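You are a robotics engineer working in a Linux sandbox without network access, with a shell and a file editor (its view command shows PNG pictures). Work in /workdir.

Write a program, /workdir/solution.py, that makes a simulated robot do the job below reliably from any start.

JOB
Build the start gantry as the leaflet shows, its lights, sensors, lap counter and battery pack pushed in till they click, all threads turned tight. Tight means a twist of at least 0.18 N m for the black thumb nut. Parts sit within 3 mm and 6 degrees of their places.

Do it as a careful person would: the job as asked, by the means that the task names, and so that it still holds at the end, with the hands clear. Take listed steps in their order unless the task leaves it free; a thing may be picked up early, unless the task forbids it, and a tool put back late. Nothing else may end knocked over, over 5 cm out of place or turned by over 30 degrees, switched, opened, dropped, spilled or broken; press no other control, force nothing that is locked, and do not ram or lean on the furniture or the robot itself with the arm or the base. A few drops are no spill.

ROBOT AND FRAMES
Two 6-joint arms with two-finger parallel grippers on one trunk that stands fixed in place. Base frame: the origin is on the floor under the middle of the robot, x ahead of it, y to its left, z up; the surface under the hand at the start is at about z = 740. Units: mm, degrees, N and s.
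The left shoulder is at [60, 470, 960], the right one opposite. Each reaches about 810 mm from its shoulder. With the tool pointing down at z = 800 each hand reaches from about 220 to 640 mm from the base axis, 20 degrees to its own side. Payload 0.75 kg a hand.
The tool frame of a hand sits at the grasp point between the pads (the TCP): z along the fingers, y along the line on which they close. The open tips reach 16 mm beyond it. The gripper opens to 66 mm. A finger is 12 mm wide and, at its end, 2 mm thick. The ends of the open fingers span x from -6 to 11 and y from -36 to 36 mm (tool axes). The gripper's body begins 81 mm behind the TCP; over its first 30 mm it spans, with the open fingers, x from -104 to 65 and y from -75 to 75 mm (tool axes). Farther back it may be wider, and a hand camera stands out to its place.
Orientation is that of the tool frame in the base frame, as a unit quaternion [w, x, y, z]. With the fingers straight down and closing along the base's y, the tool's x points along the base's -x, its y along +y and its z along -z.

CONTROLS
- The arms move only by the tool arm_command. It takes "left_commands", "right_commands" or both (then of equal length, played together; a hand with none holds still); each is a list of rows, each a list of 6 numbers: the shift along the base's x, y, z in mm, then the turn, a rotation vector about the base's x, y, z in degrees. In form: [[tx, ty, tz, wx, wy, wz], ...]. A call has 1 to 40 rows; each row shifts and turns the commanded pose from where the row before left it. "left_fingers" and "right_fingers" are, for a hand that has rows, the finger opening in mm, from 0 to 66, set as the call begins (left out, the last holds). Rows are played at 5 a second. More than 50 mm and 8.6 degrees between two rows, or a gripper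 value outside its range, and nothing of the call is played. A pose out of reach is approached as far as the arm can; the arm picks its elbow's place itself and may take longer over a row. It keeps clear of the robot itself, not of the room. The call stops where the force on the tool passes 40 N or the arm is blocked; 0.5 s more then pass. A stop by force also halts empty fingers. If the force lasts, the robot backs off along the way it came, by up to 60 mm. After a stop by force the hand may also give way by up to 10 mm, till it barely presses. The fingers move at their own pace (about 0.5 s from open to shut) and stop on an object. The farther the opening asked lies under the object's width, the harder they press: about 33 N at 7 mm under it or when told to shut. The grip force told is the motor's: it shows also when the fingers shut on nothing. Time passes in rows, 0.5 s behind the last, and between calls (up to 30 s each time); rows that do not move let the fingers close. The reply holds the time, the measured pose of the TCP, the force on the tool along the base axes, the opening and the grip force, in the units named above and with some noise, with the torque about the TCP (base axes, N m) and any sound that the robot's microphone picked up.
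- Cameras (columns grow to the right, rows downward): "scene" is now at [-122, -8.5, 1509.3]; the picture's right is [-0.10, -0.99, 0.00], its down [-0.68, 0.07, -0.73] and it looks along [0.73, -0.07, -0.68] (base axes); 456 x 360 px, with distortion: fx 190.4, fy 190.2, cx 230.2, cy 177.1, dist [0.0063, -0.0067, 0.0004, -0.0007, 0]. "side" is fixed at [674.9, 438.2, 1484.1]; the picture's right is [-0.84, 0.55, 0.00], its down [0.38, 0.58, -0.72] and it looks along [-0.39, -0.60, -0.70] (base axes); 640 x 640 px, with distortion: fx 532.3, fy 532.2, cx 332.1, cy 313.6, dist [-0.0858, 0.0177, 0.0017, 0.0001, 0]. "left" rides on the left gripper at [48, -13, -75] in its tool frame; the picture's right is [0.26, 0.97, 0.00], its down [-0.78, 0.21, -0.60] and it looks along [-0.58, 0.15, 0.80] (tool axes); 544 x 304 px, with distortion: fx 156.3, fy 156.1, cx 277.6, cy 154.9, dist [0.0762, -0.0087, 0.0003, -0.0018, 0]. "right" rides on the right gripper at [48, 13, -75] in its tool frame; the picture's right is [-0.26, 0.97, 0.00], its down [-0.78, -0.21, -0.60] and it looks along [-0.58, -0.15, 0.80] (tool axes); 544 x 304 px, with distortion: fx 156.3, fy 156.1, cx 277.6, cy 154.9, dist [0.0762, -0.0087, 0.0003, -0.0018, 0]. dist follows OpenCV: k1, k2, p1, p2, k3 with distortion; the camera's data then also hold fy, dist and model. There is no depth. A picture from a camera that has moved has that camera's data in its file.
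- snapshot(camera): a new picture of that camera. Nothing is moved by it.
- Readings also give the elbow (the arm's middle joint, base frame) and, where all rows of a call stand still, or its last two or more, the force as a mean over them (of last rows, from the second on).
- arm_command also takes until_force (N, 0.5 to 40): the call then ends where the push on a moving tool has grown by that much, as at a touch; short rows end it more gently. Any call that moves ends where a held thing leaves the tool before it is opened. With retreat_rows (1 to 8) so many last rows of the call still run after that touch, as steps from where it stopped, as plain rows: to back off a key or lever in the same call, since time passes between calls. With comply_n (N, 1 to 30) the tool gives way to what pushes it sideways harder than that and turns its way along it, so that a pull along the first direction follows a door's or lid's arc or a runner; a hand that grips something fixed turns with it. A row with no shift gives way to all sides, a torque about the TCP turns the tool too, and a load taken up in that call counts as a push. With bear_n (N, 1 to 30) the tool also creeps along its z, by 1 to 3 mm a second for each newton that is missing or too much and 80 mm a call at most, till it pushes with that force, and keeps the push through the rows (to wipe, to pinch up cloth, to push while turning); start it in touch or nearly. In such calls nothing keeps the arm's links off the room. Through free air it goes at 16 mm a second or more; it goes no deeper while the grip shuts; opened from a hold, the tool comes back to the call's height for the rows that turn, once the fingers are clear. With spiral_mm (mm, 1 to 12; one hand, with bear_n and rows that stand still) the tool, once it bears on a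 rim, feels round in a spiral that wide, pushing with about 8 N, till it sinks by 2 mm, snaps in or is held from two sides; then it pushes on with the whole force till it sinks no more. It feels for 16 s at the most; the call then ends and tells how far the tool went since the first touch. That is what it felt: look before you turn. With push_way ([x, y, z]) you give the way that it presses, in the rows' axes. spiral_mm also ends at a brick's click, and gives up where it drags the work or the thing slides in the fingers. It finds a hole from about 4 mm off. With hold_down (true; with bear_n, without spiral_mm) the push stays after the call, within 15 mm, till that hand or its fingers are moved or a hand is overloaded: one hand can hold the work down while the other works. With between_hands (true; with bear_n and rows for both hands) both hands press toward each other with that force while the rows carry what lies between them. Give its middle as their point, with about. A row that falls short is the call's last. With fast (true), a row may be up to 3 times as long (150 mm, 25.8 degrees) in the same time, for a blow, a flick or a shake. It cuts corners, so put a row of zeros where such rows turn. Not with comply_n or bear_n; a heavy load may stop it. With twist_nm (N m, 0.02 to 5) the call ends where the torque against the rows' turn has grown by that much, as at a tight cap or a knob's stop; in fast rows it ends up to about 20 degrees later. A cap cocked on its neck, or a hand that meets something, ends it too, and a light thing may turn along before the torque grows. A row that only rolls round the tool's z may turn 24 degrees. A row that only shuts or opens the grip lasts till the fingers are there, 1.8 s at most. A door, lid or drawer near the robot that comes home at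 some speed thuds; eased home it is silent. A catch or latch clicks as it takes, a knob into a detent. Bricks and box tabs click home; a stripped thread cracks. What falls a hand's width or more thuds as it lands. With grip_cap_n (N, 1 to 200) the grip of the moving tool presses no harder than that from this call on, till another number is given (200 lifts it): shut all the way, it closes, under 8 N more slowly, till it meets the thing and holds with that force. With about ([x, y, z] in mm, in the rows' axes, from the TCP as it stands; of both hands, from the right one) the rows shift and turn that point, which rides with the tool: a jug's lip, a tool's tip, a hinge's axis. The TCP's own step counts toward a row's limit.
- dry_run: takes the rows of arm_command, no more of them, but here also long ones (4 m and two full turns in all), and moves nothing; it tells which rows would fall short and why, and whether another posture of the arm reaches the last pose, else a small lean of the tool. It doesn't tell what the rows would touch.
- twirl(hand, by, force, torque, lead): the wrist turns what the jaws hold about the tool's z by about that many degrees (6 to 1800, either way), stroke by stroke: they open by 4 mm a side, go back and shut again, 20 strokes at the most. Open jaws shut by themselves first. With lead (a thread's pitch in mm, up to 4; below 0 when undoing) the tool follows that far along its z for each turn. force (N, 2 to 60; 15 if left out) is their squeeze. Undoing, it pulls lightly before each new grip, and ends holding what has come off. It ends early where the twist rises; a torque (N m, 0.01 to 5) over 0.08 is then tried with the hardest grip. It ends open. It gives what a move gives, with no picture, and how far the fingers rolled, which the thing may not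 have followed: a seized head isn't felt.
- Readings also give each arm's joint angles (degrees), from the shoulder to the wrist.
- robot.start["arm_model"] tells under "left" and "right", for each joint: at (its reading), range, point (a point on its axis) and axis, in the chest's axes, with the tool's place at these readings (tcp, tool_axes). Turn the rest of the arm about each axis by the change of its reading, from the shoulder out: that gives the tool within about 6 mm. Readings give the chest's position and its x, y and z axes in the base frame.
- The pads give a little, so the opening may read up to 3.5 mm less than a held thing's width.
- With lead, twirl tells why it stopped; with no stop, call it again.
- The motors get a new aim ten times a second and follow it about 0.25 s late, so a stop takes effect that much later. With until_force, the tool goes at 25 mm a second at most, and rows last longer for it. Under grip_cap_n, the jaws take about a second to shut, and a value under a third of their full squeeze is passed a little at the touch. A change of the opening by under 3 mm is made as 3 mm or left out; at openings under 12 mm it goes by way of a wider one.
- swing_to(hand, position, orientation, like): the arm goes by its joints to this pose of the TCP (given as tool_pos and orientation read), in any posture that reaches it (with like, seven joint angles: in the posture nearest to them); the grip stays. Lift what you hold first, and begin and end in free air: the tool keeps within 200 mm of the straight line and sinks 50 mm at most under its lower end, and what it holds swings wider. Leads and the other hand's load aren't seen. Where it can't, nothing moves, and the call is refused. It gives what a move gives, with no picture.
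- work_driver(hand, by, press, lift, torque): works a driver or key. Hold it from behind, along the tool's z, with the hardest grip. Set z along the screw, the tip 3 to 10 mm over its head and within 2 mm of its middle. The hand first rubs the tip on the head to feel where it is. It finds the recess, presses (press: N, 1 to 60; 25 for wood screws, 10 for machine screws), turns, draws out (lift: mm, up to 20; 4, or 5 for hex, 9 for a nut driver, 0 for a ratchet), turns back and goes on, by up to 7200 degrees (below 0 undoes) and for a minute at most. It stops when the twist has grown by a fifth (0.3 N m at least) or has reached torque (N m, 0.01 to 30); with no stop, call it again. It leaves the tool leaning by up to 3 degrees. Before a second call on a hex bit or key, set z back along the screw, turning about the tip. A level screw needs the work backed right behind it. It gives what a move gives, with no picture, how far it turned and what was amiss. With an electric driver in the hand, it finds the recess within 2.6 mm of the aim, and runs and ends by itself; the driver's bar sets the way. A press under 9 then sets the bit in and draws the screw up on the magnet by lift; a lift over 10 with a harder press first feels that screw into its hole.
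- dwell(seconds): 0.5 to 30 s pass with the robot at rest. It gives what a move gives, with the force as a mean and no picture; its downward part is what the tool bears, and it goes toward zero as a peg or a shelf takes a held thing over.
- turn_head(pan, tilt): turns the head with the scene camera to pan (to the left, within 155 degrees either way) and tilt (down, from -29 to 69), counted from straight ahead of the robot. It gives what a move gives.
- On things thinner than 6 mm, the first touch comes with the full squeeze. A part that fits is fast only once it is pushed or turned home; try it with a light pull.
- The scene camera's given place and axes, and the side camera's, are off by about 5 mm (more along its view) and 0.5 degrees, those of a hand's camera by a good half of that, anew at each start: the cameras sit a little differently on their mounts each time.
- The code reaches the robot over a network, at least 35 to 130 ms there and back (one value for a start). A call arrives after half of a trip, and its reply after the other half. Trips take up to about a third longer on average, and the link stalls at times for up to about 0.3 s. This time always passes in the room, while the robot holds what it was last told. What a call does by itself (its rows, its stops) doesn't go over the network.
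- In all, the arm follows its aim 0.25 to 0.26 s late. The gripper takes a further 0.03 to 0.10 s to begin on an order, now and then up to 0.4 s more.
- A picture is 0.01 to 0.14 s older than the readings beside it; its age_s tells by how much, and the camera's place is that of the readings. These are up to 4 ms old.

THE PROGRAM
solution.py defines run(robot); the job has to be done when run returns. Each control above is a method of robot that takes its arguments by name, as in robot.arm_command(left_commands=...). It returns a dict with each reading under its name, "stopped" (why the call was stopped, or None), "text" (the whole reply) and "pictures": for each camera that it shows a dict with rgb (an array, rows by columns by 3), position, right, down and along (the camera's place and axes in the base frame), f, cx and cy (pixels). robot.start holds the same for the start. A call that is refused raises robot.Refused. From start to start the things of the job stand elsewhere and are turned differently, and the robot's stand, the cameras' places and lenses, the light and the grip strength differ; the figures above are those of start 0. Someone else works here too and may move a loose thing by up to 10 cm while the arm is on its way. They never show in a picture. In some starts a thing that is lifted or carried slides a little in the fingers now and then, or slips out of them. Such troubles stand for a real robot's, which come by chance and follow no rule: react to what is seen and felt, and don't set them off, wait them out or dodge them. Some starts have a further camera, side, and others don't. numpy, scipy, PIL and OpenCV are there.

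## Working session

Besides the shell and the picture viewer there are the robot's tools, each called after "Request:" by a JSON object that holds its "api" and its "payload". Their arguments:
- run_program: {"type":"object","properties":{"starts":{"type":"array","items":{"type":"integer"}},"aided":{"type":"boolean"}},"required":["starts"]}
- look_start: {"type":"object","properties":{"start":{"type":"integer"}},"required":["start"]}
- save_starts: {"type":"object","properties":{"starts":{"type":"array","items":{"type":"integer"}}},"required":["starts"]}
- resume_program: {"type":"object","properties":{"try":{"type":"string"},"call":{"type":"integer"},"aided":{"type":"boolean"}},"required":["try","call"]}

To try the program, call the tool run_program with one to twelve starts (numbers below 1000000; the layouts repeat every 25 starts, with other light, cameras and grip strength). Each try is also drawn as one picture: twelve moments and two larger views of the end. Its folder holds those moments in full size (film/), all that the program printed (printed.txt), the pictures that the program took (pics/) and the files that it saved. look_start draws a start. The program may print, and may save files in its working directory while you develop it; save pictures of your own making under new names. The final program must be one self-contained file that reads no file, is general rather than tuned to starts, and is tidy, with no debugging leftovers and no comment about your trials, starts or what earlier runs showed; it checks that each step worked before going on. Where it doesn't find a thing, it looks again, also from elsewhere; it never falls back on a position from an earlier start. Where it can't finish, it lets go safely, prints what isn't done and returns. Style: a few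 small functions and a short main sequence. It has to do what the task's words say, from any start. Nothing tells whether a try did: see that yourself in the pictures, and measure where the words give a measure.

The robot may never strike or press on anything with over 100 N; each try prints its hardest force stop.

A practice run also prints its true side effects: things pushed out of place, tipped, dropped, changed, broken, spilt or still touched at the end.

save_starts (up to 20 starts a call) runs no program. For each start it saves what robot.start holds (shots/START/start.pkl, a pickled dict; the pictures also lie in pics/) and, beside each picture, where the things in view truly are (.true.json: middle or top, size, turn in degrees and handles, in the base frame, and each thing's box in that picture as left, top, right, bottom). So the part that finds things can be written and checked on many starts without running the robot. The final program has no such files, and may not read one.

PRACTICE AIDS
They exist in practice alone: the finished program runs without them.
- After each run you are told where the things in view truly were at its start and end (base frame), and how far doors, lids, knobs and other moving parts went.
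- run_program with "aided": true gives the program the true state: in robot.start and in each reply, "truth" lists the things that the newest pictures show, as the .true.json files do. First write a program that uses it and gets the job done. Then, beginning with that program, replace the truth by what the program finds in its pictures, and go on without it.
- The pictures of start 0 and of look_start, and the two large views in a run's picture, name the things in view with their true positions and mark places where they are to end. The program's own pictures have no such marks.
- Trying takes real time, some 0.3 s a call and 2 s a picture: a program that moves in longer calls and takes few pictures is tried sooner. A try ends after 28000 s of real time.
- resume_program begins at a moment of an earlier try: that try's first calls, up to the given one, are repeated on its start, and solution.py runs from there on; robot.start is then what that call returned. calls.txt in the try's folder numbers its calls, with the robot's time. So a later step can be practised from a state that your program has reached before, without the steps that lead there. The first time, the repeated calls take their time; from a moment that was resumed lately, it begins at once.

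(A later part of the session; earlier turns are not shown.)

```bash
cd /workdir; grep -v "^left\|^chest\|^head\|grip\|moment\|elbow" runs/006_start1/printed.txt | sed 's/  */ /g; s/ q .* t / t /' | cut -c1-130
```

```text
go cmd [ 430. -150. 900.] err [-3.1 -4.7 -2.9] [-0.23 0.41 -0.2 ] F [-6.2 -5.6 -0.6] t 4.8
zero cmd [ 430. -150. 900.] err [-2.4 -4.3 -3.1] [-0.23 0.41 -0.2 ] F [-7.4 -5.6 -0.7] t 5.6
zero cmd [ 430. -150. 900.] err [-2.3 -4.2 -3.1] [-0.2 0.3 -0.2] F [-6.1 -5.6 -0.1] t 6.5
zero cmd [ 430. -150. 900.] err [-2.1 -4.1 -3. ] [-0.2 0.3 -0.2] F [-6.7 -4.7 0.2] t 7.3
dwell cmd [ 430. -150. 900.] err [-1.8 -3.5 -2.7] [-0.09 0.33 -0.2 ] F [-4.4 -5.2 0.6] t 10.8
ax0 cmd [ 431.5 -150. 900. ] err [-2.7 -2.8 -2.3] [-0.06 0.22 -0.2 ] F [-6.9 -7. -1.2] t 11.7
ax0 cmd [ 433. -150. 900.] err [-3.4 -2.4 -1.7] [-0.03 0.11 -0.09] F [-7.9 -6. -0.5] t 12.4
ax0 cmd [ 434.5 -150. 900. ] err [-4. -1.6 -2.2] [-0.03 0.11 -0.09] F [-6.7 -6.7 -0.9] t 13.3
ax0 cmd [ 436. -150. 900.] err [-3.4 -1.9 -1.2] [ 0.11 0.03 -0.09] F [-7.5 -5.4 -0.6] t 14.1
ax0 cmd [ 437.5 -150. 900. ] err [-3.9 -2. -1.6] [ 0.11 0.03 -0.09] F [-7.4 -6.2 -2.4] t 14.9
ax0 cmd [ 439. -150. 900.] err [-4.4 -1.4 -1.9] [-0.03 0.11 -0.09] F [-7.5 -5.7 -1. ] t 15.7
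ax0 cmd [ 437.5 -150. 900. ] err [-2.5 -1.9 -1.6] [-0.03 0.11 -0.09] F [-2.8 -1.9 1.2] t 16.5
ax0 cmd [ 436. -150. 900.] err [-1. -1.9 -1.6] [-0.03 0.11 -0.09] F [3.3 1.6 2.2] t 17.3
ax0 cmd [ 434.5 -150. 900. ] err [-0.9 -1.6 -3.4] [-0.2 0.3 0.02] F [4.5 4.2 2.4] t 18.1
ax0 cmd [ 433. -150. 900.] err [-1. -1.8 -5.5] [-0.23 0.41 0.02] F [5.9 5.2 1. ] t 18.9
ax0 cmd [ 431.5 -150. 900. ] err [-0.4 -2.2 -6.5] [-0.26 0.52 0.02] F [6.5 5.4 1. ] t 19.7
ax0 cmd [ 430. -150. 900.] err [-0.6 -2.7 -8.2] [-0.54 0.69 0.02] F [7.2 5.6 0.4] t 20.6
ax0 cmd [ 428.5 -150. 900. ] err [ -1.4 -2.5 -10.1] [-0.6 0.91 0.02] F [ 9. 6.3 -0.9] t 21.4
ax0 cmd [ 427. -150. 900.] err [ -1.2 -2.6 -11.3] [-0.85 0.96 0.02] F [ 8.5 7.4 -1.1] t 22.2
ax0 cmd [ 425.5 -150. 900. ] err [ -1.1 -2.9 -11. ] [-0.85 0.96 0.02] F [ 9.7 8.1 -1.4] t 23.0
ax0 cmd [ 424. -150. 900.] err [ -1. -3. -10.8] [-0.85 0.96 0.02] F [ 9.4 8.2 -0.8] t 23.8
ax0 cmd [ 425.5 -150. 900. ] err [ -2.6 -3. -10.7] [-0.85 0.96 0.02] F [ 4.4 4.7 -2.6] t 24.6
ax0 cmd [ 427. -150. 900.] err [ -4. -3. -10.6] [-0.74 0.99 0.02] F [ 0.8 -0.2 -2.2] t 25.4
ax0 cmd [ 428.5 -150. 900. ] err [ -5.4 -2.9 -10.3] [-0.74 0.99 0.02] F [-1.5 -0.6 -2.5] t 26.2
ax0 cmd [ 430. -150. 900.] err [-4.7 -2.7 -8.2] [-0.54 0.69 -0.09] F [-4. -2.8 -2.7] t 27.0
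ax1 cmd [ 430. -148.5 900. ] err [-4. -3.5 -6.8] [-0.4 0.6 -0.09] F [-4.6 -3.4 -2.6] t 27.8
ax1 cmd [ 430. -147. 900.] err [-3.7 -4.7 -6.4] [-0.37 0.49 -0.09] F [-4.9 -4.5 -1.5] t 28.6
ax1 cmd [ 430. -145.5 900. ] err [-2.3 -3.9 -3.4] [-0.06 0.22 0.02] F [-7. -6.1 -2.1] t 29.4
ax1 cmd [ 430. -144. 900.] err [-2. -4.6 -2.2] [0.08 0.14 0.02] F [-8.1 -5.8 -1.7] t 30.2
ax1 cmd [ 430. -142.5 900. ] err [-2.4 -4. -1.5] [0.11 0.03 0.02] F [-7.7 -7. -1.2] t 31.0
ax1 cmd [ 430. -141. 900.] err [-2.6 -3.7 -1.6] [0.11 0.03 0.02] F [-6.6 -5.8 -1.5] t 31.8
ax1 cmd [ 430. -142.5 900. ] err [-2.5 -2.1 -1.6] [0.11 0.03 0.02] F [-4.9 -4.9 -0.1] t 32.6
ax1 cmd [ 430. -144. 900.] err [-2.5 -0.6 -1.6] [0.11 0.03 0.02] F [1.3 2.3 1.1] t 33.4
ax1 cmd [ 430. -145.5 900. ] err [-2.8 0.5 -2.1] [-0.03 0.11 0.02] F [3.3 3.6 2.1] t 34.2
ax1 cmd [ 430. -147. 900.] err [-2.3 0.2 -3.1] [-0.17 0.19 -0.09] F [5.5 4.2 1.4] t 35.0
ax1 cmd [ 430. -148.5 900. ] err [-2. -0.3 -4. ] [-0.2 0.3 -0.09] F [5.7 4.4 1.6] t 35.8
ax1 cmd [ 430. -150. 900.] err [-2.9 0.6 -5.6] [-0.37 0.49 -0.09] F [6.6 5.8 0.6] t 36.6
ax1 cmd [ 430. -151.5 900. ] err [-3.1 -0.4 -7.6] [-0.54 0.69 -0.09] F [ 6.4 6. -0.1] t 37.4
ax1 cmd [ 430. -153. 900.] err [-3.3 -0.1 -9.3] [-0.57 0.8 -0.09] F [7.7 6.4 0. ] t 38.2
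ax1 cmd [ 430. -154.5 900. ] err [ -2.8 -0.5 -10. ] [-0.71 0.88 -0.09] F [ 7.4 7.6 -1.6] t 39.0
ax1 cmd [ 430. -156. 900.] err [ -3.2 0. -10.9] [-0.88 1.07 -0.09] F [ 8.7 8.7 -1.5] t 39.8
ax1 cmd [ 430. -154.5 900. ] err [ -3.2 -1.6 -10.7] [-0.74 0.99 -0.09] F [ 3. 2.8 -2.5] t 40.6
ax1 cmd [ 430. -153. 900.] err [ -3.2 -3. -10.5] [-0.74 0.99 -0.09] F [ 2. 2.1 -2.6] t 41.4
ax1 cmd [ 430. -151.5 900. ] err [-3. -4.3 -9.7] [-0.71 0.88 0.02] F [-2.3 -2.9 -3.4] t 42.2
ax1 cmd [ 430. -150. 900.] err [-3. -4.6 -8.7] [-0.57 0.8 0.02] F [-2.4 -1.9 -3.1] t 43.1
ax2 cmd [ 430. -150. 901.5] err [-3.3 -4. -9.5] [-0.57 0.8 0.02] F [-2.3 -2.9 -2.5] t 43.9
ax2 cmd [ 430. -150. 903.] err [ -3.3 -4. -10.5] [-0.57 0.8 0.02] F [-3.6 -2.6 -3.7] t 44.7
ax2 cmd [ 430. -150. 904.5] err [ -3.6 -4.2 -11.4] [-0.71 0.88 0.02] F [-2.6 -3. -2.6] t 45.5
ax2 cmd [ 430. -150. 906.] err [ -3.2 -3.5 -10.9] [-0.71 0.88 0.02] F [-1.9 -3. -3.2] t 46.3
ax2 cmd [ 430. -150. 907.5] err [ -3.5 -3.7 -11.5] [-0.74 0.99 0.02] F [-1.4 -2. -3. ] t 47.1
ax2 cmd [ 430. -150. 909.] err [ -3.7 -3.8 -12.6] [-0.88 1.07 0.02] F [-2.2 -1.3 -3.7] t 47.9
ax2 cmd [ 430. -150. 907.5] err [ -3.4 -3.7 -10.9] [-0.88 1.07 0.02] F [ 0.2 0.2 -1.2] t 48.7
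ax2 cmd [ 430. -150. 906.] err [-3.3 -3.6 -9.2] [-0.74 0.99 0.02] F [ 1.5 -0.4 -1.3] t 49.5
ax2 cmd [ 430. -150. 904.5] err [-2.6 -3. -7.3] [-0.54 0.69 0.02] F [4.3 3.4 0.4] t 50.3
ax2 cmd [ 430. -150. 903.] err [-2.1 -2.5 -5.8] [-0.51 0.58 0.02] F [ 6.2 5. -0.1] t 51.1
ax2 cmd [ 430. -150. 901.5] err [-1.4 -1.6 -4.6] [-0.34 0.38 0.02] F [4. 4. 0.6] t 51.9
ax2 cmd [ 430. -150. 900.] err [-1.1 -1.3 -3.2] [-0.17 0.19 0.02] F [5.1 4.6 1. ] t 52.9
ax2 cmd [ 430. -150. 898.5] err [-1.2 -1.4 -2.2] [-0.17 0.19 0.02] F [4.6 4.1 0.8] t 53.6
ax2 cmd [ 430. -150. 897.] err [-1.8 -2. -2.6] [-0.17 0.19 0.02] F [4.7 3.6 1.7] t 54.5
ax2 cmd [ 430. -150. 895.5] err [-1.4 -1.7 -1.3] [-0.17 0.19 0.02] F [3.5 2.9 2. ] t 55.3
ax2 cmd [ 430. -150. 894.] err [-1.1 -1.5 -0.4] [0. 0. 0.02] F [2.9 2.3 2.4] t 56.1
ax2 cmd [ 430. -150. 895.5] err [-1.2 -1.6 -2.1] [0. 0. 0.02] F [2.9 3.8 1.6] t 56.9
ax2 cmd [ 430. -150. 897.] err [-1.3 -1.6 -3.7] [0. 0. 0.02] F [2.5 2.4 0.5] t 57.7
ax2 cmd [ 430. -150. 898.5] err [-2.1 -2.3 -5.3] [-0.2 0.3 0.02] F [-1.3 -0.7 -1.1] t 58.5
ax2 cmd [ 430. -150. 900.] err [-2.6 -2.7 -6.7] [-0.34 0.38 0.02] F [-1.8 -1.8 -2.2] t 59.3
rx cmd [ 430. -150. 900.] err [-2. -1.4 -7.3] [-0.46 0.42 0.13] F [ 7. 6.3 -0.3] t 60.2
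rx cmd [ 430. -150. 900.] err [-2.1 -1.1 -7.7] [-0.41 0.74 0.03] F [7.2 6.3 0.9] t 61.0
rx cmd [ 430. -150. 900.] err [-2.5 -0.8 -9.4] [-0.73 1.08 0.15] F [ 7.6 6.5 -1.1] t 61.8
rx cmd [ 430. -150. 900.] err [ -2.8 -0.9 -11.7] [-1.26 0.88 0.15] F [ 9.1 8.8 -1.2] t 62.6
rx cmd [ 430. -150. 900.] err [ -2.8 -1. -11.6] [-0.56 0.88 0.14] F [ 8.6 6.7 -0.9] t 63.4
rx cmd [ 430. -150. 900.] err [ -2.6 -2.8 -11.5] [-0.33 0.88 0.28] F [ 2.6 1.9 -3.3] t 64.2
rx cmd [ 430. -150. 900.] err [-3.2 -3.4 -8.4] [-0.44 0.78 -0.34] F [-3.4 -2.4 -2.6] t 65.0
rx cmd [ 430. -150. 900.] err [-2.7 -3.7 -6.6] [-0.18 0.66 -0.2 ] F [-5. -4.3 -1.8] t 66.0
rx cmd [ 430. -150. 900.] err [-2.3 -3.7 -3. ] [ 0.3 0.6 -0.21] F [-6.4 -6.2 -1. ] t 66.8
rx cmd [ 430. -150. 900.] err [-2.3 -2.6 -1. ] [ 0.2 0.51 -0.21] F [-7.9 -6.6 -0.3] t 67.6
rx cmd [ 430. -150. 900.] err [-2.4 -3. -1. ] [ 0.12 0.29 -0.32] F [-7.4 -6.6 -1.2] t 68.4
rx cmd [ 430. -150. 900.] err [-2.6 -2.6 -1.2] [0.16 0.13 0.27] F [-7.1 -7.3 -1.2] t 69.2
big cmd [ 430. -150. 930.] err [ -2.2 -2.4 -12.9] [-0.66 0.97 0.02] F [-1.6 -1.8 -3.9] t 70.2
zero cmd [ 430. -150. 930.] err [ -2.3 -2.5 -12.3] [-0.69 1.08 0.02] F [-1.3 -1.4 -3.4] t 71.0
big cmd [ 430. -150. 900.] err [ 0. -0.1 2.9] [ 0.36 -0.18 0.02] F [1.4 1.3 3.7] t 72.0
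zero cmd [ 430. -150. 900.] err [-0.1 -0.2 2.6] [ 0.36 -0.18 0.02] F [1.1 1. 3.3] t 72.9
big cmd [ 460. -150. 900.] err [-3.8 -0.7 -1.8] [ 0.05 0.09 -0.21] F [-8.1 -6.7 -1.2] t 73.9
zero cmd [ 460. -150. 900.] err [-3.5 -0.5 -1.6] [ 0.05 0.09 -0.21] F [-8.7 -6.6 -0.8] t 74.7
big cmd [ 430. -150. 900.] err [ -1.9 -1.7 -11.4] [-0.8 1.05 0.13] F [ 8.4 7.1 -0.6] t 75.7
zero cmd [ 430. -150. 900.] err [ -2.3 -2. -11.9] [-0.81 1.05 0.02] F [ 7.3 6.5 -2.6] t 76.5
big cmd [ 430. -120. 900.] err [-4. -3.1 -2. ] [-0.06 0.07 0.38] F [-7.4 -8.1 -0.5] t 77.4
zero cmd [ 430. -120. 900.] err [-3.5 -2.6 -1.8] [-0.06 0.07 0.27] F [-8. -8.5 -1.1] t 78.2
big cmd [ 430. -150. 900.] err [ -2.8 -0.8 -11.2] [-0.8 1.05 -0.12] F [ 8.4 8.1 -1.3] t 79.2
zero cmd [ 430. -150. 900.] err [ -3. -1. -11.3] [-0.8 1.05 -0.12] F [ 8.7 8.1 -1.5] t 80.0
big cmd [ 430. -150. 930.] err [ -4.7 -2.9 -16.8] [-1.12 1.32 -0.1 ] F [ 0. 0.4 -4.2] t 81.0
zero cmd [ 430. -150. 930.] err [ -4.6 -2.9 -16.3] [-1.12 1.32 -0.1 ] F [ 0.4 -0.2 -4.9] t 81.8
big cmd [ 430. -150. 900.] err [-2. -0.1 2.6] [ 0.22 -0.1 0.16] F [2.7 1.3 3.2] t 82.8
zero cmd [ 430. -150. 900.] err [-2.1 -0.3 2.2] [ 0.22 -0.1 0.16] F [3.3 1.1 1.9] t 83.7
t: 85.4
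right_tool_pos: [399.5, -299.9, 939.8]
right_orientation: [-0.006, 0.496, 0.868, -0.011]
right_force: [7.5, 3.9, -0.2]
right_joint angles: [26.7, 8.8, 0.0, 102.2, 0.0, 70.5, 86.0]
t: 86.2
right_tool_pos: [405.6, -300.8, 944.0]
right_orientation: [-0.004, 0.498, 0.867, -0.008]
right_force: [-7.0, -2.6, -2.3]
right_joint angles: [26.1, 9.1, 0.0, 100.9, 0.0, 70.9, 85.9]
t: 87.1
right_tool_pos: [405.9, -300.7, 944.2]
right_orientation: [-0.004, 0.499, 0.866, -0.008]
right_force: [-6.1, -3.5, -1.4]
right_joint angles: [26.1, 9.2, 0.0, 100.8, 0.0, 71.0, 85.9]
```

```bash
cd /workdir; ls; ls dev dev/src runs; wc -l dev/*.py dev/src/*.py; cat dev/src/a_geom.py dev/src/b_shapes.py
```

```text
dev
kin0.py
pics
runs
shots
solution.py
start0
up.py
v
dev:
cal.pkl
cal2.pkl
dims.py
dims2.py
e2.py
e3.py
head.py
kin.py
lib.py
src
t1.py
t2.py
t3.py
util.py

dev/src:
a_geom.py
b_shapes.py
c_models.py
d_vision.py

runs:
003_start0
004_start3
005_start1
005_start14
005_start2
006_start1
  112 dev/dims.py
   20 dev/dims2.py
   33 dev/e2.py
   24 dev/e3.py
   22 dev/head.py
   21 dev/kin.py
   15 dev/lib.py
   42 dev/t1.py
   43 dev/t2.py
   23 dev/t3.py
   32 dev/util.py
   73 dev/src/a_geom.py
   65 dev/src/b_shapes.py
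   16 dev/src/c_models.py
  157 dev/src/d_vision.py
  698 total
import cv2
import numpy as np
from scipy.optimize import least_squares
from scipy.spatial import ConvexHull
from scipy.spatial.transform import Rotation

# ---------------------------------------------------------------- geometry
# A pose is a 4x4 matrix; lengths are in mm and angles in degrees.

X, Y, Z = np.eye(3)


def unit(v):
    return np.asarray(v, float) / (np.linalg.norm(v, axis=-1, keepdims=True) + 1e-12)


def rot(vector):
    return cv2.Rodrigues(np.radians(np.asarray(vector, float)))[0]


def rotvec(R):
    return Rotation.from_matrix(R[:3, :3]).as_rotvec(degrees=True)


def angle(a, b):
    return float(np.degrees(np.arccos(np.clip(unit(a) @ unit(b), -1, 1))))


def wrap(a, period=360.0):
    return (a + period / 2) % period - period / 2


def heading(v):
    return float(np.degrees(np.arctan2(v[1], v[0])))


def level(azimuth):
    return rot(azimuth * Z) @ X


def align(a, b):
    """The shortest turn that takes direction a to direction b."""
    return rot(unit(np.cross(a, b)) * angle(a, b))


def pose(p=(0, 0, 0), R=None):
    T = np.eye(4)
    T[:3, 3] = p
    if R is not None:
        T[:3, :3] = R
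    return T


def inv(T):
    return pose(-T[:3, :3].T @ T[:3, 3], T[:3, :3].T)


def apply(T, points):
    return np.asarray(points, float) @ T[:3, :3].T + T[:3, 3]


def shifted(T, shift):
    return pose(T[:3, 3] + shift, T[:3, :3])


def nudged(T, step):
    """T shifted by step[:3] and turned by step[3:] about its own origin, in the outer axes."""
    return pose(T[:3, 3] + step[:3], rot(step[3:]) @ T[:3, :3])


def difference(A, B):
    """The step that nudges B onto A."""
    return np.r_[A[:3, 3] - B[:3, 3], rotvec(A[:3, :3] @ B[:3, :3].T)]


# ---------------------------------------------------------------- shapes
# Every thing is a list of convex solids of one colour each.

COLOURS = dict(table=(118, 148, 118), plate=(82, 82, 82), white=(215, 213, 195), black=(28, 28, 27),
               red=(165, 42, 33), yellow=(200, 165, 35), green=(38, 135, 58), blue=(42, 80, 150),
               orange=(205, 100, 30), purple=(85, 42, 115), wood=(160, 112, 62), steel=(150, 143, 125),
               mirror=(105, 125, 105), pit=(45, 25, 22), hand=(25, 25, 22))
CODE = {name: i for i, name in enumerate(COLOURS)}
PALETTE = np.array(list(COLOURS.values()), float)


class Solid:
    """A convex body. With `face` it is a print on a surface that looks that way."""

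    def __init__(self, points, colour, face=None, traced=True):
        points = np.asarray(points, float)
        if face is not None:
            points = np.vstack([points, points - 0.02 * np.asarray(face)])
        hull = ConvexHull(points)
        planes = hull.equations
        self.points, self.colour, self.flat = points[hull.vertices], CODE[colour], face is not None
        self.planes = planes[np.unique(planes.round(4) + 0.0, axis=0, return_index=True)[1]]
        self.middle = (points.min(0) + points.max(0)) / 2
        self.radius = np.linalg.norm(points - self.middle, axis=1).max()
        self.edges = []
        for i, neighbours in enumerate(hull.neighbors if traced else []):
            for k, j in enumerate(neighbours):
                n, m = planes[i, :3], planes[j, :3]
                if i < j and n @ m < 0.9999 and (face is None or max(n @ face, m @ face) > 0.99):
                    ends = points[np.delete(hull.simplices[i], k)]
                    self.edges.append(np.vstack([ends, n, m] if face is None else [ends, face, face]))

    def entry(self, origin, rays):
        """How far each unit ray goes till it enters the solid."""
        slope = rays @ self.planes[:, :3].T
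        t = -(self.planes[:, :3] @ origin + self.planes[:, 3]) / np.where(slope == 0, 1e-12, slope)
        first, last = np.where(slope < 0, t, 0).max(1), np.where(slope >= 0, t, np.inf).min(1)
        return np.where((first <= last) & (last > 0), first, np.inf)


class Shape:
    def __init__(self, *solids):
        self.solids = solids
        self.edges = np.array([e for s in solids for e in s.edges]).reshape(-1, 4, 3)
        self.owner = np.array([i for i, s in enumerate(solids) for _ in s.edges], int)
        self.points = np.vstack([s.points for s in solids])
        self.middle = (self.points.min(0) + self.points.max(0)) / 2
        self.radius = np.linalg.norm(self.points - self.middle, axis=1).max()


def box(xs, ys, zs, colour, **options):
    return Solid([(x, y, z) for x in np.atleast_1d(xs) for y in np.atleast_1d(ys) for z in np.atleast_1d(zs)],
                 colour, **options)


def lathe(profile, colour, x=0.0, y=0.0, **options):
    turns = np.radians(np.arange(7.5, 360, 15))
    return Solid([(x + 1.005 * r * np.cos(a), y + 1.005 * r * np.sin(a), z) for r, z in profile for a in turns],
                 colour, **options)


def span(middle, width):
    return middle - width / 2, middle + width / 2
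```

```bash
cd /workdir; cat dev/src/c_models.py dev/src/d_vision.py dev/kin.py dev/head.py dev/lib.py dev/util.py
```

```text
TABLE = 740.0
PLATE = 4.0


def base_shape():
    top = PLATE
    solids = [box(span(0, 110), span(0, 350), (0, top), 'plate'), box((10, 40), span(0, 240), top + 0.05, 'black', face=Z)]
    solids += [box(span(15 + 10 * i, 10), span(115 - 10 * j, 10), top + 0.1, 'white', face=Z)
               for i in range(3) for j in range(24) if (i + j) % 2 == 0]
    solids += [box((-54, 3), span(y, 4), top + 0.1, 'white', face=Z) for y in (-108, 0, 108)]
    return Shape(*solids)


BASE = base_shape()


# ---------------------------------------------------------------- pictures and fitting

class View:
    """A picture with its lens and the pose of its camera."""

    def __init__(self, picture, camera=None):
        self.rgb = np.asarray(picture['rgb'], np.float32)
        self.focal = np.array([picture['f'], picture.get('fy', picture['f'])])
        self.centre = np.array([picture['cx'], picture['cy']])
        self.lens = np.array(picture.get('dist', np.zeros(5)), float)
        axes = np.column_stack([picture['right'], picture['down'], picture['along']])
        self.given = pose(picture['position'], Rotation.from_matrix(axes).as_matrix())
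        self.camera = self.given if camera is None else camera
        self.size = np.array(self.rgb.shape[1::-1])

    def pixels(self, points):
        """Pixels of points given in the camera's frame."""
        depth = np.maximum(points[..., 2], 1e-3)
        x, y = points[..., 0] / depth, points[..., 1] / depth
        k1, k2, p1, p2, k3 = self.lens
        r2 = np.minimum(x * x + y * y, 5.0)
        gain = 1 + r2 * (k1 + r2 * (k2 + r2 * k3))
        bent = [x * gain + 2 * p1 * x * y + p2 * (r2 + 2 * np.minimum(x * x, 5)),
                y * gain + 2 * p2 * x * y + p1 * (r2 + 2 * np.minimum(y * y, 5))]
        return np.where(points[..., 2:] > 1, np.stack(bent, -1) * self.focal + self.centre, -1e4)

    def project(self, points):
        return self.pixels(apply(inv(self.camera), points))

    def rays(self, pixels):
        """Unit rays through pixels, in the camera's frame."""
        goal = (np.asarray(pixels, float) - self.centre) / self.focal
        flat = goal.copy()
        for _ in range(8):
            ahead = np.concatenate([flat, np.ones_like(flat[..., :1])], -1)
            flat += 0.85 * (goal - (self.pixels(10 * ahead) - self.centre) / self.focal)
        return unit(np.concatenate([flat, np.ones_like(flat[..., :1])], -1))

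    def on_plane(self, pixels, z):
        rays = self.rays(pixels) @ self.camera[:3, :3].T
        return self.camera[:3, 3] + rays * (z - self.camera[2, 3]) / np.minimum(rays[..., 2:], -1e-3)

    def inside(self, pixels, margin=2):
        return ((pixels >= margin) & (pixels <= self.size - 1 - margin)).all(-1)

    def sample(self, pixels, image=None):
        grid = pixels.astype(np.float32)
        return cv2.remap(self.rgb if image is None else image, grid[..., 0], grid[..., 1], cv2.INTER_CUBIC,
                         borderMode=cv2.BORDER_REPLICATE)


def cast(things, rays):
    """For camera rays and (shape, pose in the camera's frame) pairs: depth, thing, solid and colour hit first."""
    depth = np.full(len(rays), np.inf)
    hit = np.tile([-1, -1, CODE['table']], (len(rays), 1))
    for i, (shape, T) in enumerate(things):
        origin, local = inv(T)[:3, 3], rays @ T[:3, :3]

        def passing(body, among):
            offset = body.middle - origin
            return among[offset @ offset - (local[among] @ offset) ** 2 < body.radius ** 2]

        near = passing(shape, np.arange(len(rays)))
        for j, solid in enumerate(shape.solids if len(near) else []):
            index = passing(solid, near)
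            t = solid.entry(origin, local[index])
            nearer = t < depth[index]
            depth[index[nearer]], hit[index[nearer]] = t[nearer], (i, j, solid.colour)
    return depth, hit[:, 0], hit[:, 1], hit[:, 2]


def outline(view, things, which, spacing):
    """Visible points on the colour edges of things[which]: model points, pixels, normals and colour steps."""
    shape, T = things[which]
    a, b, n, m = shape.edges.transpose(1, 0, 2)
    sight = inv(T)[:3, 3] - a
    front, other = (n * sight).sum(1) > 0, (m * sight).sum(1) > 0
    sharp = ((n * m).sum(1) < 0.6) | (n == m).all(1)
    shown = (front != other) | (front & sharp)
    a, b, owner = a[shown], b[shown], shape.owner[shown]
    ends = apply(T, a), apply(T, b)
    length = np.linalg.norm(unit(ends[0]) - unit(ends[1]), axis=1) * view.focal[0]
    marks = np.arange(spacing / 2, length.sum(), spacing)
    i = np.searchsorted(np.cumsum(length), marks)
    points = b[i] + (a - b)[i] * ((np.cumsum(length)[i] - marks) / length[i])[:, None]
    seen = apply(T, points)
    pixels = view.pixels(seen)
    normals = unit(view.pixels(apply(T, points + 0.05 * unit(b - a)[i])) - pixels) @ [[0, 1], [-1, 0]]
    good = view.inside(pixels, 3)
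    points, seen, pixels, normals, owner = points[good], seen[good], pixels[good], normals[good], owner[i][good]
    sides = [cast(things, view.rays(pixels + s * normals)) for s in (-1.0, 1.0)]
    own = [(thing == which) & (solid == owner) for _, thing, solid, _ in sides]
    hidden = [~o & (s[0] < np.linalg.norm(seen, axis=1) - 3) & ((s[1] != which) | (s[3] == CODE['hand']))
              for o, s in zip(own, sides)]
    steps = PALETTE[sides[1][3]] - PALETTE[sides[0][3]]
    good = (own[0] != own[1]) & ~hidden[0] & ~hidden[1] & (np.linalg.norm(steps, axis=1) > 40)
    return points[good], pixels[good], normals[good], steps[good]


def find_edges(view, pixels, normals, steps, reach):
    """Along each normal, the three places most like the expected colour step, and how like it they are."""
    s = np.arange(-reach - 1.0, reach + 1.01, 0.5)
    lines = pixels[:, None] + s[:, None] * normals[:, None]
    aside = 0.7 * normals[:, None, ::-1] * [1, -1]
    profile = (view.sample(lines - aside) + view.sample(lines) + view.sample(lines + aside)) / 3
    change = profile[:, 2:] - profile[:, :-2]
    rise = (change * unit(steps)[:, None]).sum(2)
    likeness = np.clip(rise / (np.linalg.norm(change, axis=2) + 1), 0, 1) ** 3
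    strength = np.minimum(rise / (0.2 * np.linalg.norm(steps, axis=1, keepdims=True)), 1 + rise / 300) * likeness
    before, here, after = rise[:, :-2], rise[:, 1:-1], rise[:, 2:]
    strength = np.where((here >= before) & (here > after) & (here > 5), strength[:, 1:-1], 0)
    places = s[2:-2] + 0.25 * (before - after) / np.minimum(before - 2 * here + after, -1e-6)
    best = np.argsort(-strength, axis=1)[:, :3]
    return np.take_along_axis(places, best, 1), np.take_along_axis(strength, best, 1)


def fit_edges(views, arrange, fitted, spread, reaches=(6, 3, 2), spacing=2.5, noise=0.7):
    """Find the parameters x (prior: 0 +- spread) for which the things' edges lie on the pictures' edges.

    arrange(x) gives, for each view, (shape, pose in the camera's frame) pairs; `fitted` says which are traced.
    Returns x, its covariance, and for each traced thing the number of edge points and the share that agree.
    """
    spread = np.asarray(spread, float)
    x, information = np.zeros(len(spread)), np.diag(spread ** -2.0)
    counts = np.zeros((len(fitted), 2))
    for reach in reaches:
        scenes, data = arrange(x), []
        for v, view in enumerate(views):
            for k, which in enumerate(fitted):
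                points, pixels, normals, steps = outline(view, scenes[v], which, spacing)
                if len(points):
                    data.append((v, k, points, pixels, normals, *find_edges(view, pixels, normals, steps, reach)))
        if not data:
            break

        def offsets(x):
            scenes = arrange(x)
            return np.concatenate([((views[v].pixels(apply(scenes[v][fitted[k]][1], points)) - pixels) * normals).sum(1)
                                   for v, k, points, pixels, normals, *_ in data])

        places, strengths = (np.vstack([d[i] for d in data]) for i in (5, 6))
        start, origin = x.copy(), offsets(x)
        J = np.column_stack([(offsets(x + 0.01 * s * e) - origin) / (0.01 * s) for s, e in zip(spread, np.eye(len(x)))])
        for width in np.r_[np.geomspace(reach, 0.7, 8), 0.7, 0.7]:
            misses = places - (origin + J @ (x - start))[:, None]
            weights = strengths / (1 + (misses / width) ** 2) ** 2
            best = np.arange(len(misses)), weights.argmax(1)
            miss, weight = misses[best], weights[best] / noise ** 2
            information = J.T @ (J * weight[:, None]) + np.diag(spread ** -2.0)
            x = x + np.linalg.solve(information, J.T @ (weight * miss) - x / spread ** 2)
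        agree = (np.abs(miss) < 0.9) & (strengths[best] > 0.25)
        owner = np.concatenate([np.full(len(d[2]), d[1]) for d in data])
        counts = np.array([[(owner == k).sum(), agree[owner == k].sum() / max((owner == k).sum(), 1)]
                           for k in range(len(fitted))])
    return x, np.linalg.inv(information), counts
import numpy as np
from scipy.spatial.transform import Rotation as Rot
SIDE={'left':-1.0,'right':1.0}
def rot(v): return Rot.from_rotvec(np.asarray(v,float),degrees=True).as_matrix()
def Rx(a): return rot([a,0,0])
def Ry(a): return rot([0,a,0])
def Rz(a): return rot([0,0,a])
def q2R(q): return Rot.from_quat([q[1],q[2],q[3],q[0]]).as_matrix()
def R2q(R):
    q=Rot.from_matrix(R).as_quat(); return [float(q[3]),float(q[0]),float(q[1]),float(q[2])]
def rv(R): return Rot.from_matrix(R).as_rotvec(degrees=True)
DOWN=np.diag([-1.,1,-1])
def fk(h,q,full=False):
    s=SIDE[h]; S=np.array([60,-470*s,960.])
    R0=Rz(s*q[0]); R1=R0@Ry(q[1]); E=S+R1@[59.6,0,300]
    R2=R1@Ry(q[2]); W=E+R2@[0,0,300]
    R3=R2@Rz(s*q[3]); R4=R3@Ry(q[4]); R5=R4@Rz(s*q[5])
    p=W+R5@[0,0,199.75]
    if full: return p,R5,[S,S,E,W,W,W],[R0[:,2]*s,R1[:,1],R2[:,1],R3[:,2]*s,R4[:,1],R5[:,2]*s]
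    return p,R5
def q6(j): return np.array(j,float)[[0,1,3,4,5,6]]
import pickle, time
class Bot:
    def __init__(s,robot):
        s.r=robot; s.last=robot.start; s.log=[]
        s.cmd={h:(np.array(s.last[h+'_tool_pos']),q2R(s.last[h+'_orientation'])) for h in SIDE}
    def rec(s,kind,r,**k):
        s.log.append(dict(kind=kind,r={a:b for a,b in r.items() if a not in('text','truth')},cmd=dict(s.cmd),**k))
        if 'left_tool_pos' in r: s.last=r
    def go(s,h,p,R=None,speed=30,still=0,**k):
        p0,R0=s.cmd[h]; p=np.array(p,float); R=R0 if R is None else R
        w=rv(R@R0.T)
        n=int(max(np.linalg.norm(p-p0)/speed,np.linalg.norm(w)/8))+1
        rows=[list((p-p0)/n)+list(w/n)]*n+[[0]*6]*still
        r=s.r.arm_command(**{h+'_commands':rows},**k)
        s.cmd[h]=(p,R); s.rec('go',r,h=h)
        if r['stopped']: print('stopped',r['stopped'])
        return r
    def snap(s,cam,tag=''):
        r=s.r.snapshot(camera=cam)
        s.log.append(dict(kind='snap',cam=cam,tag=tag,pic=r['pictures'][cam],r={a:b for a,b in s.last.items() if a not in('text','truth','pictures')}))
        return r['pictures'][cam]
    def save(s): pickle.dump(s.log,open('log.pkl','wb'))
import glob as _g
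for _f in sorted(_g.glob('/workdir/dev/src/[a-f]_*.py')): exec(compile(open(_f).read(),_f,'exec'))
import pickle
from util import load,snaps,mont,ortho,q6
import kin
np.set_printoptions(precision=2,suppress=True,linewidth=170)
def draw(view,things,fitted,k=3,boxx=None,spacing=1.5):
    im=cv2.resize(np.clip(view.rgb,0,255).astype(np.uint8),None,fx=k,fy=k,interpolation=cv2.INTER_CUBIC)
    for w in fitted:
        _,px,_,_=outline(view,things,w,spacing)
        for u,v in (px+0.5)*k-0.5: cv2.circle(im,(int(round(u*8)),int(round(v*8))),6,(255,0,255),-1,cv2.LINE_AA,3)
    if boxx is not None:
        x0,y0,x1,y1=[int(max(0,b)*k) for b in boxx]; im=im[y0:y1,x0:x1]
    return im
def toolpose(r,h): return pose(r[h+'_tool_pos'],kin.q2R(r[h+'_orientation']))
import pickle,cv2,numpy as np
def load(run): return pickle.load(open(f'/workdir/runs/{run}/log.pkl','rb'))
def snaps(L,tag=None): return [e for e in L if e['kind']=='snap' and (tag is None or e['tag']==tag)]
def mont(ims,cols,path,k=1,labels=None):
    ims=[cv2.resize(np.ascontiguousarray(i),None,fx=k,fy=k,interpolation=cv2.INTER_CUBIC) for i in ims]
    H=max(i.shape[0] for i in ims);W=max(i.shape[1] for i in ims)
    rows=(len(ims)+cols-1)//cols
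    M=np.zeros((rows*H,cols*W,3),np.uint8)
    for n,i in enumerate(ims):
        y,x=n//cols*H,n%cols*W
        M[y:y+i.shape[0],x:x+i.shape[1]]=i
        cv2.putText(M,str(labels[n] if labels else n),(x+3,y+14),0,0.5,(255,0,255),1)
    cv2.imwrite(path,M[:,:,::-1])
from kin import *
np.set_printoptions(precision=2,suppress=True,linewidth=170)
def camRt(p): return np.array([p['right'],p['down'],p['along']]).T, np.array(p['position'])
def K(p): return np.array([[p['f'],0,p['cx']],[0,p.get('fy',p['f']),p['cy']],[0,0,1]])
def proj(p,X,Rt=None):
    R,t=Rt or camRt(p)
    c=(np.asarray(X,float)-t)@R
    x=c[...,0]/c[...,2];y=c[...,1]/c[...,2];r2=x*x+y*y
    k1,k2,p1,p2,k3=p['dist']
    g=1+k1*r2+k2*r2*r2+k3*r2**3
    u=x*g+2*p1*x*y+p2*(r2+2*x*x);v=y*g+p1*(r2+2*y*y)+2*p2*x*y
    o=np.stack([u*p['f']+p['cx'],v*p.get('fy',p['f'])+p['cy']],-1)
    o[(c[...,2]<=1)|(r2>6)]=-1e4
    return o
def ortho(p,x0,x1,y0,y1,z,res=0.5,Rt=None):
    xs=np.arange(x1,x0,-res);ys=np.arange(y1,y0,-res)
    X=np.stack(list(np.meshgrid(xs,ys,indexing='ij'))+[np.full((len(xs),len(ys)),z)],-1)
    m=proj(p,X,Rt).astype(np.float32)
    return cv2.remap(p['rgb'],m[...,0],m[...,1],cv2.INTER_CUBIC)
```

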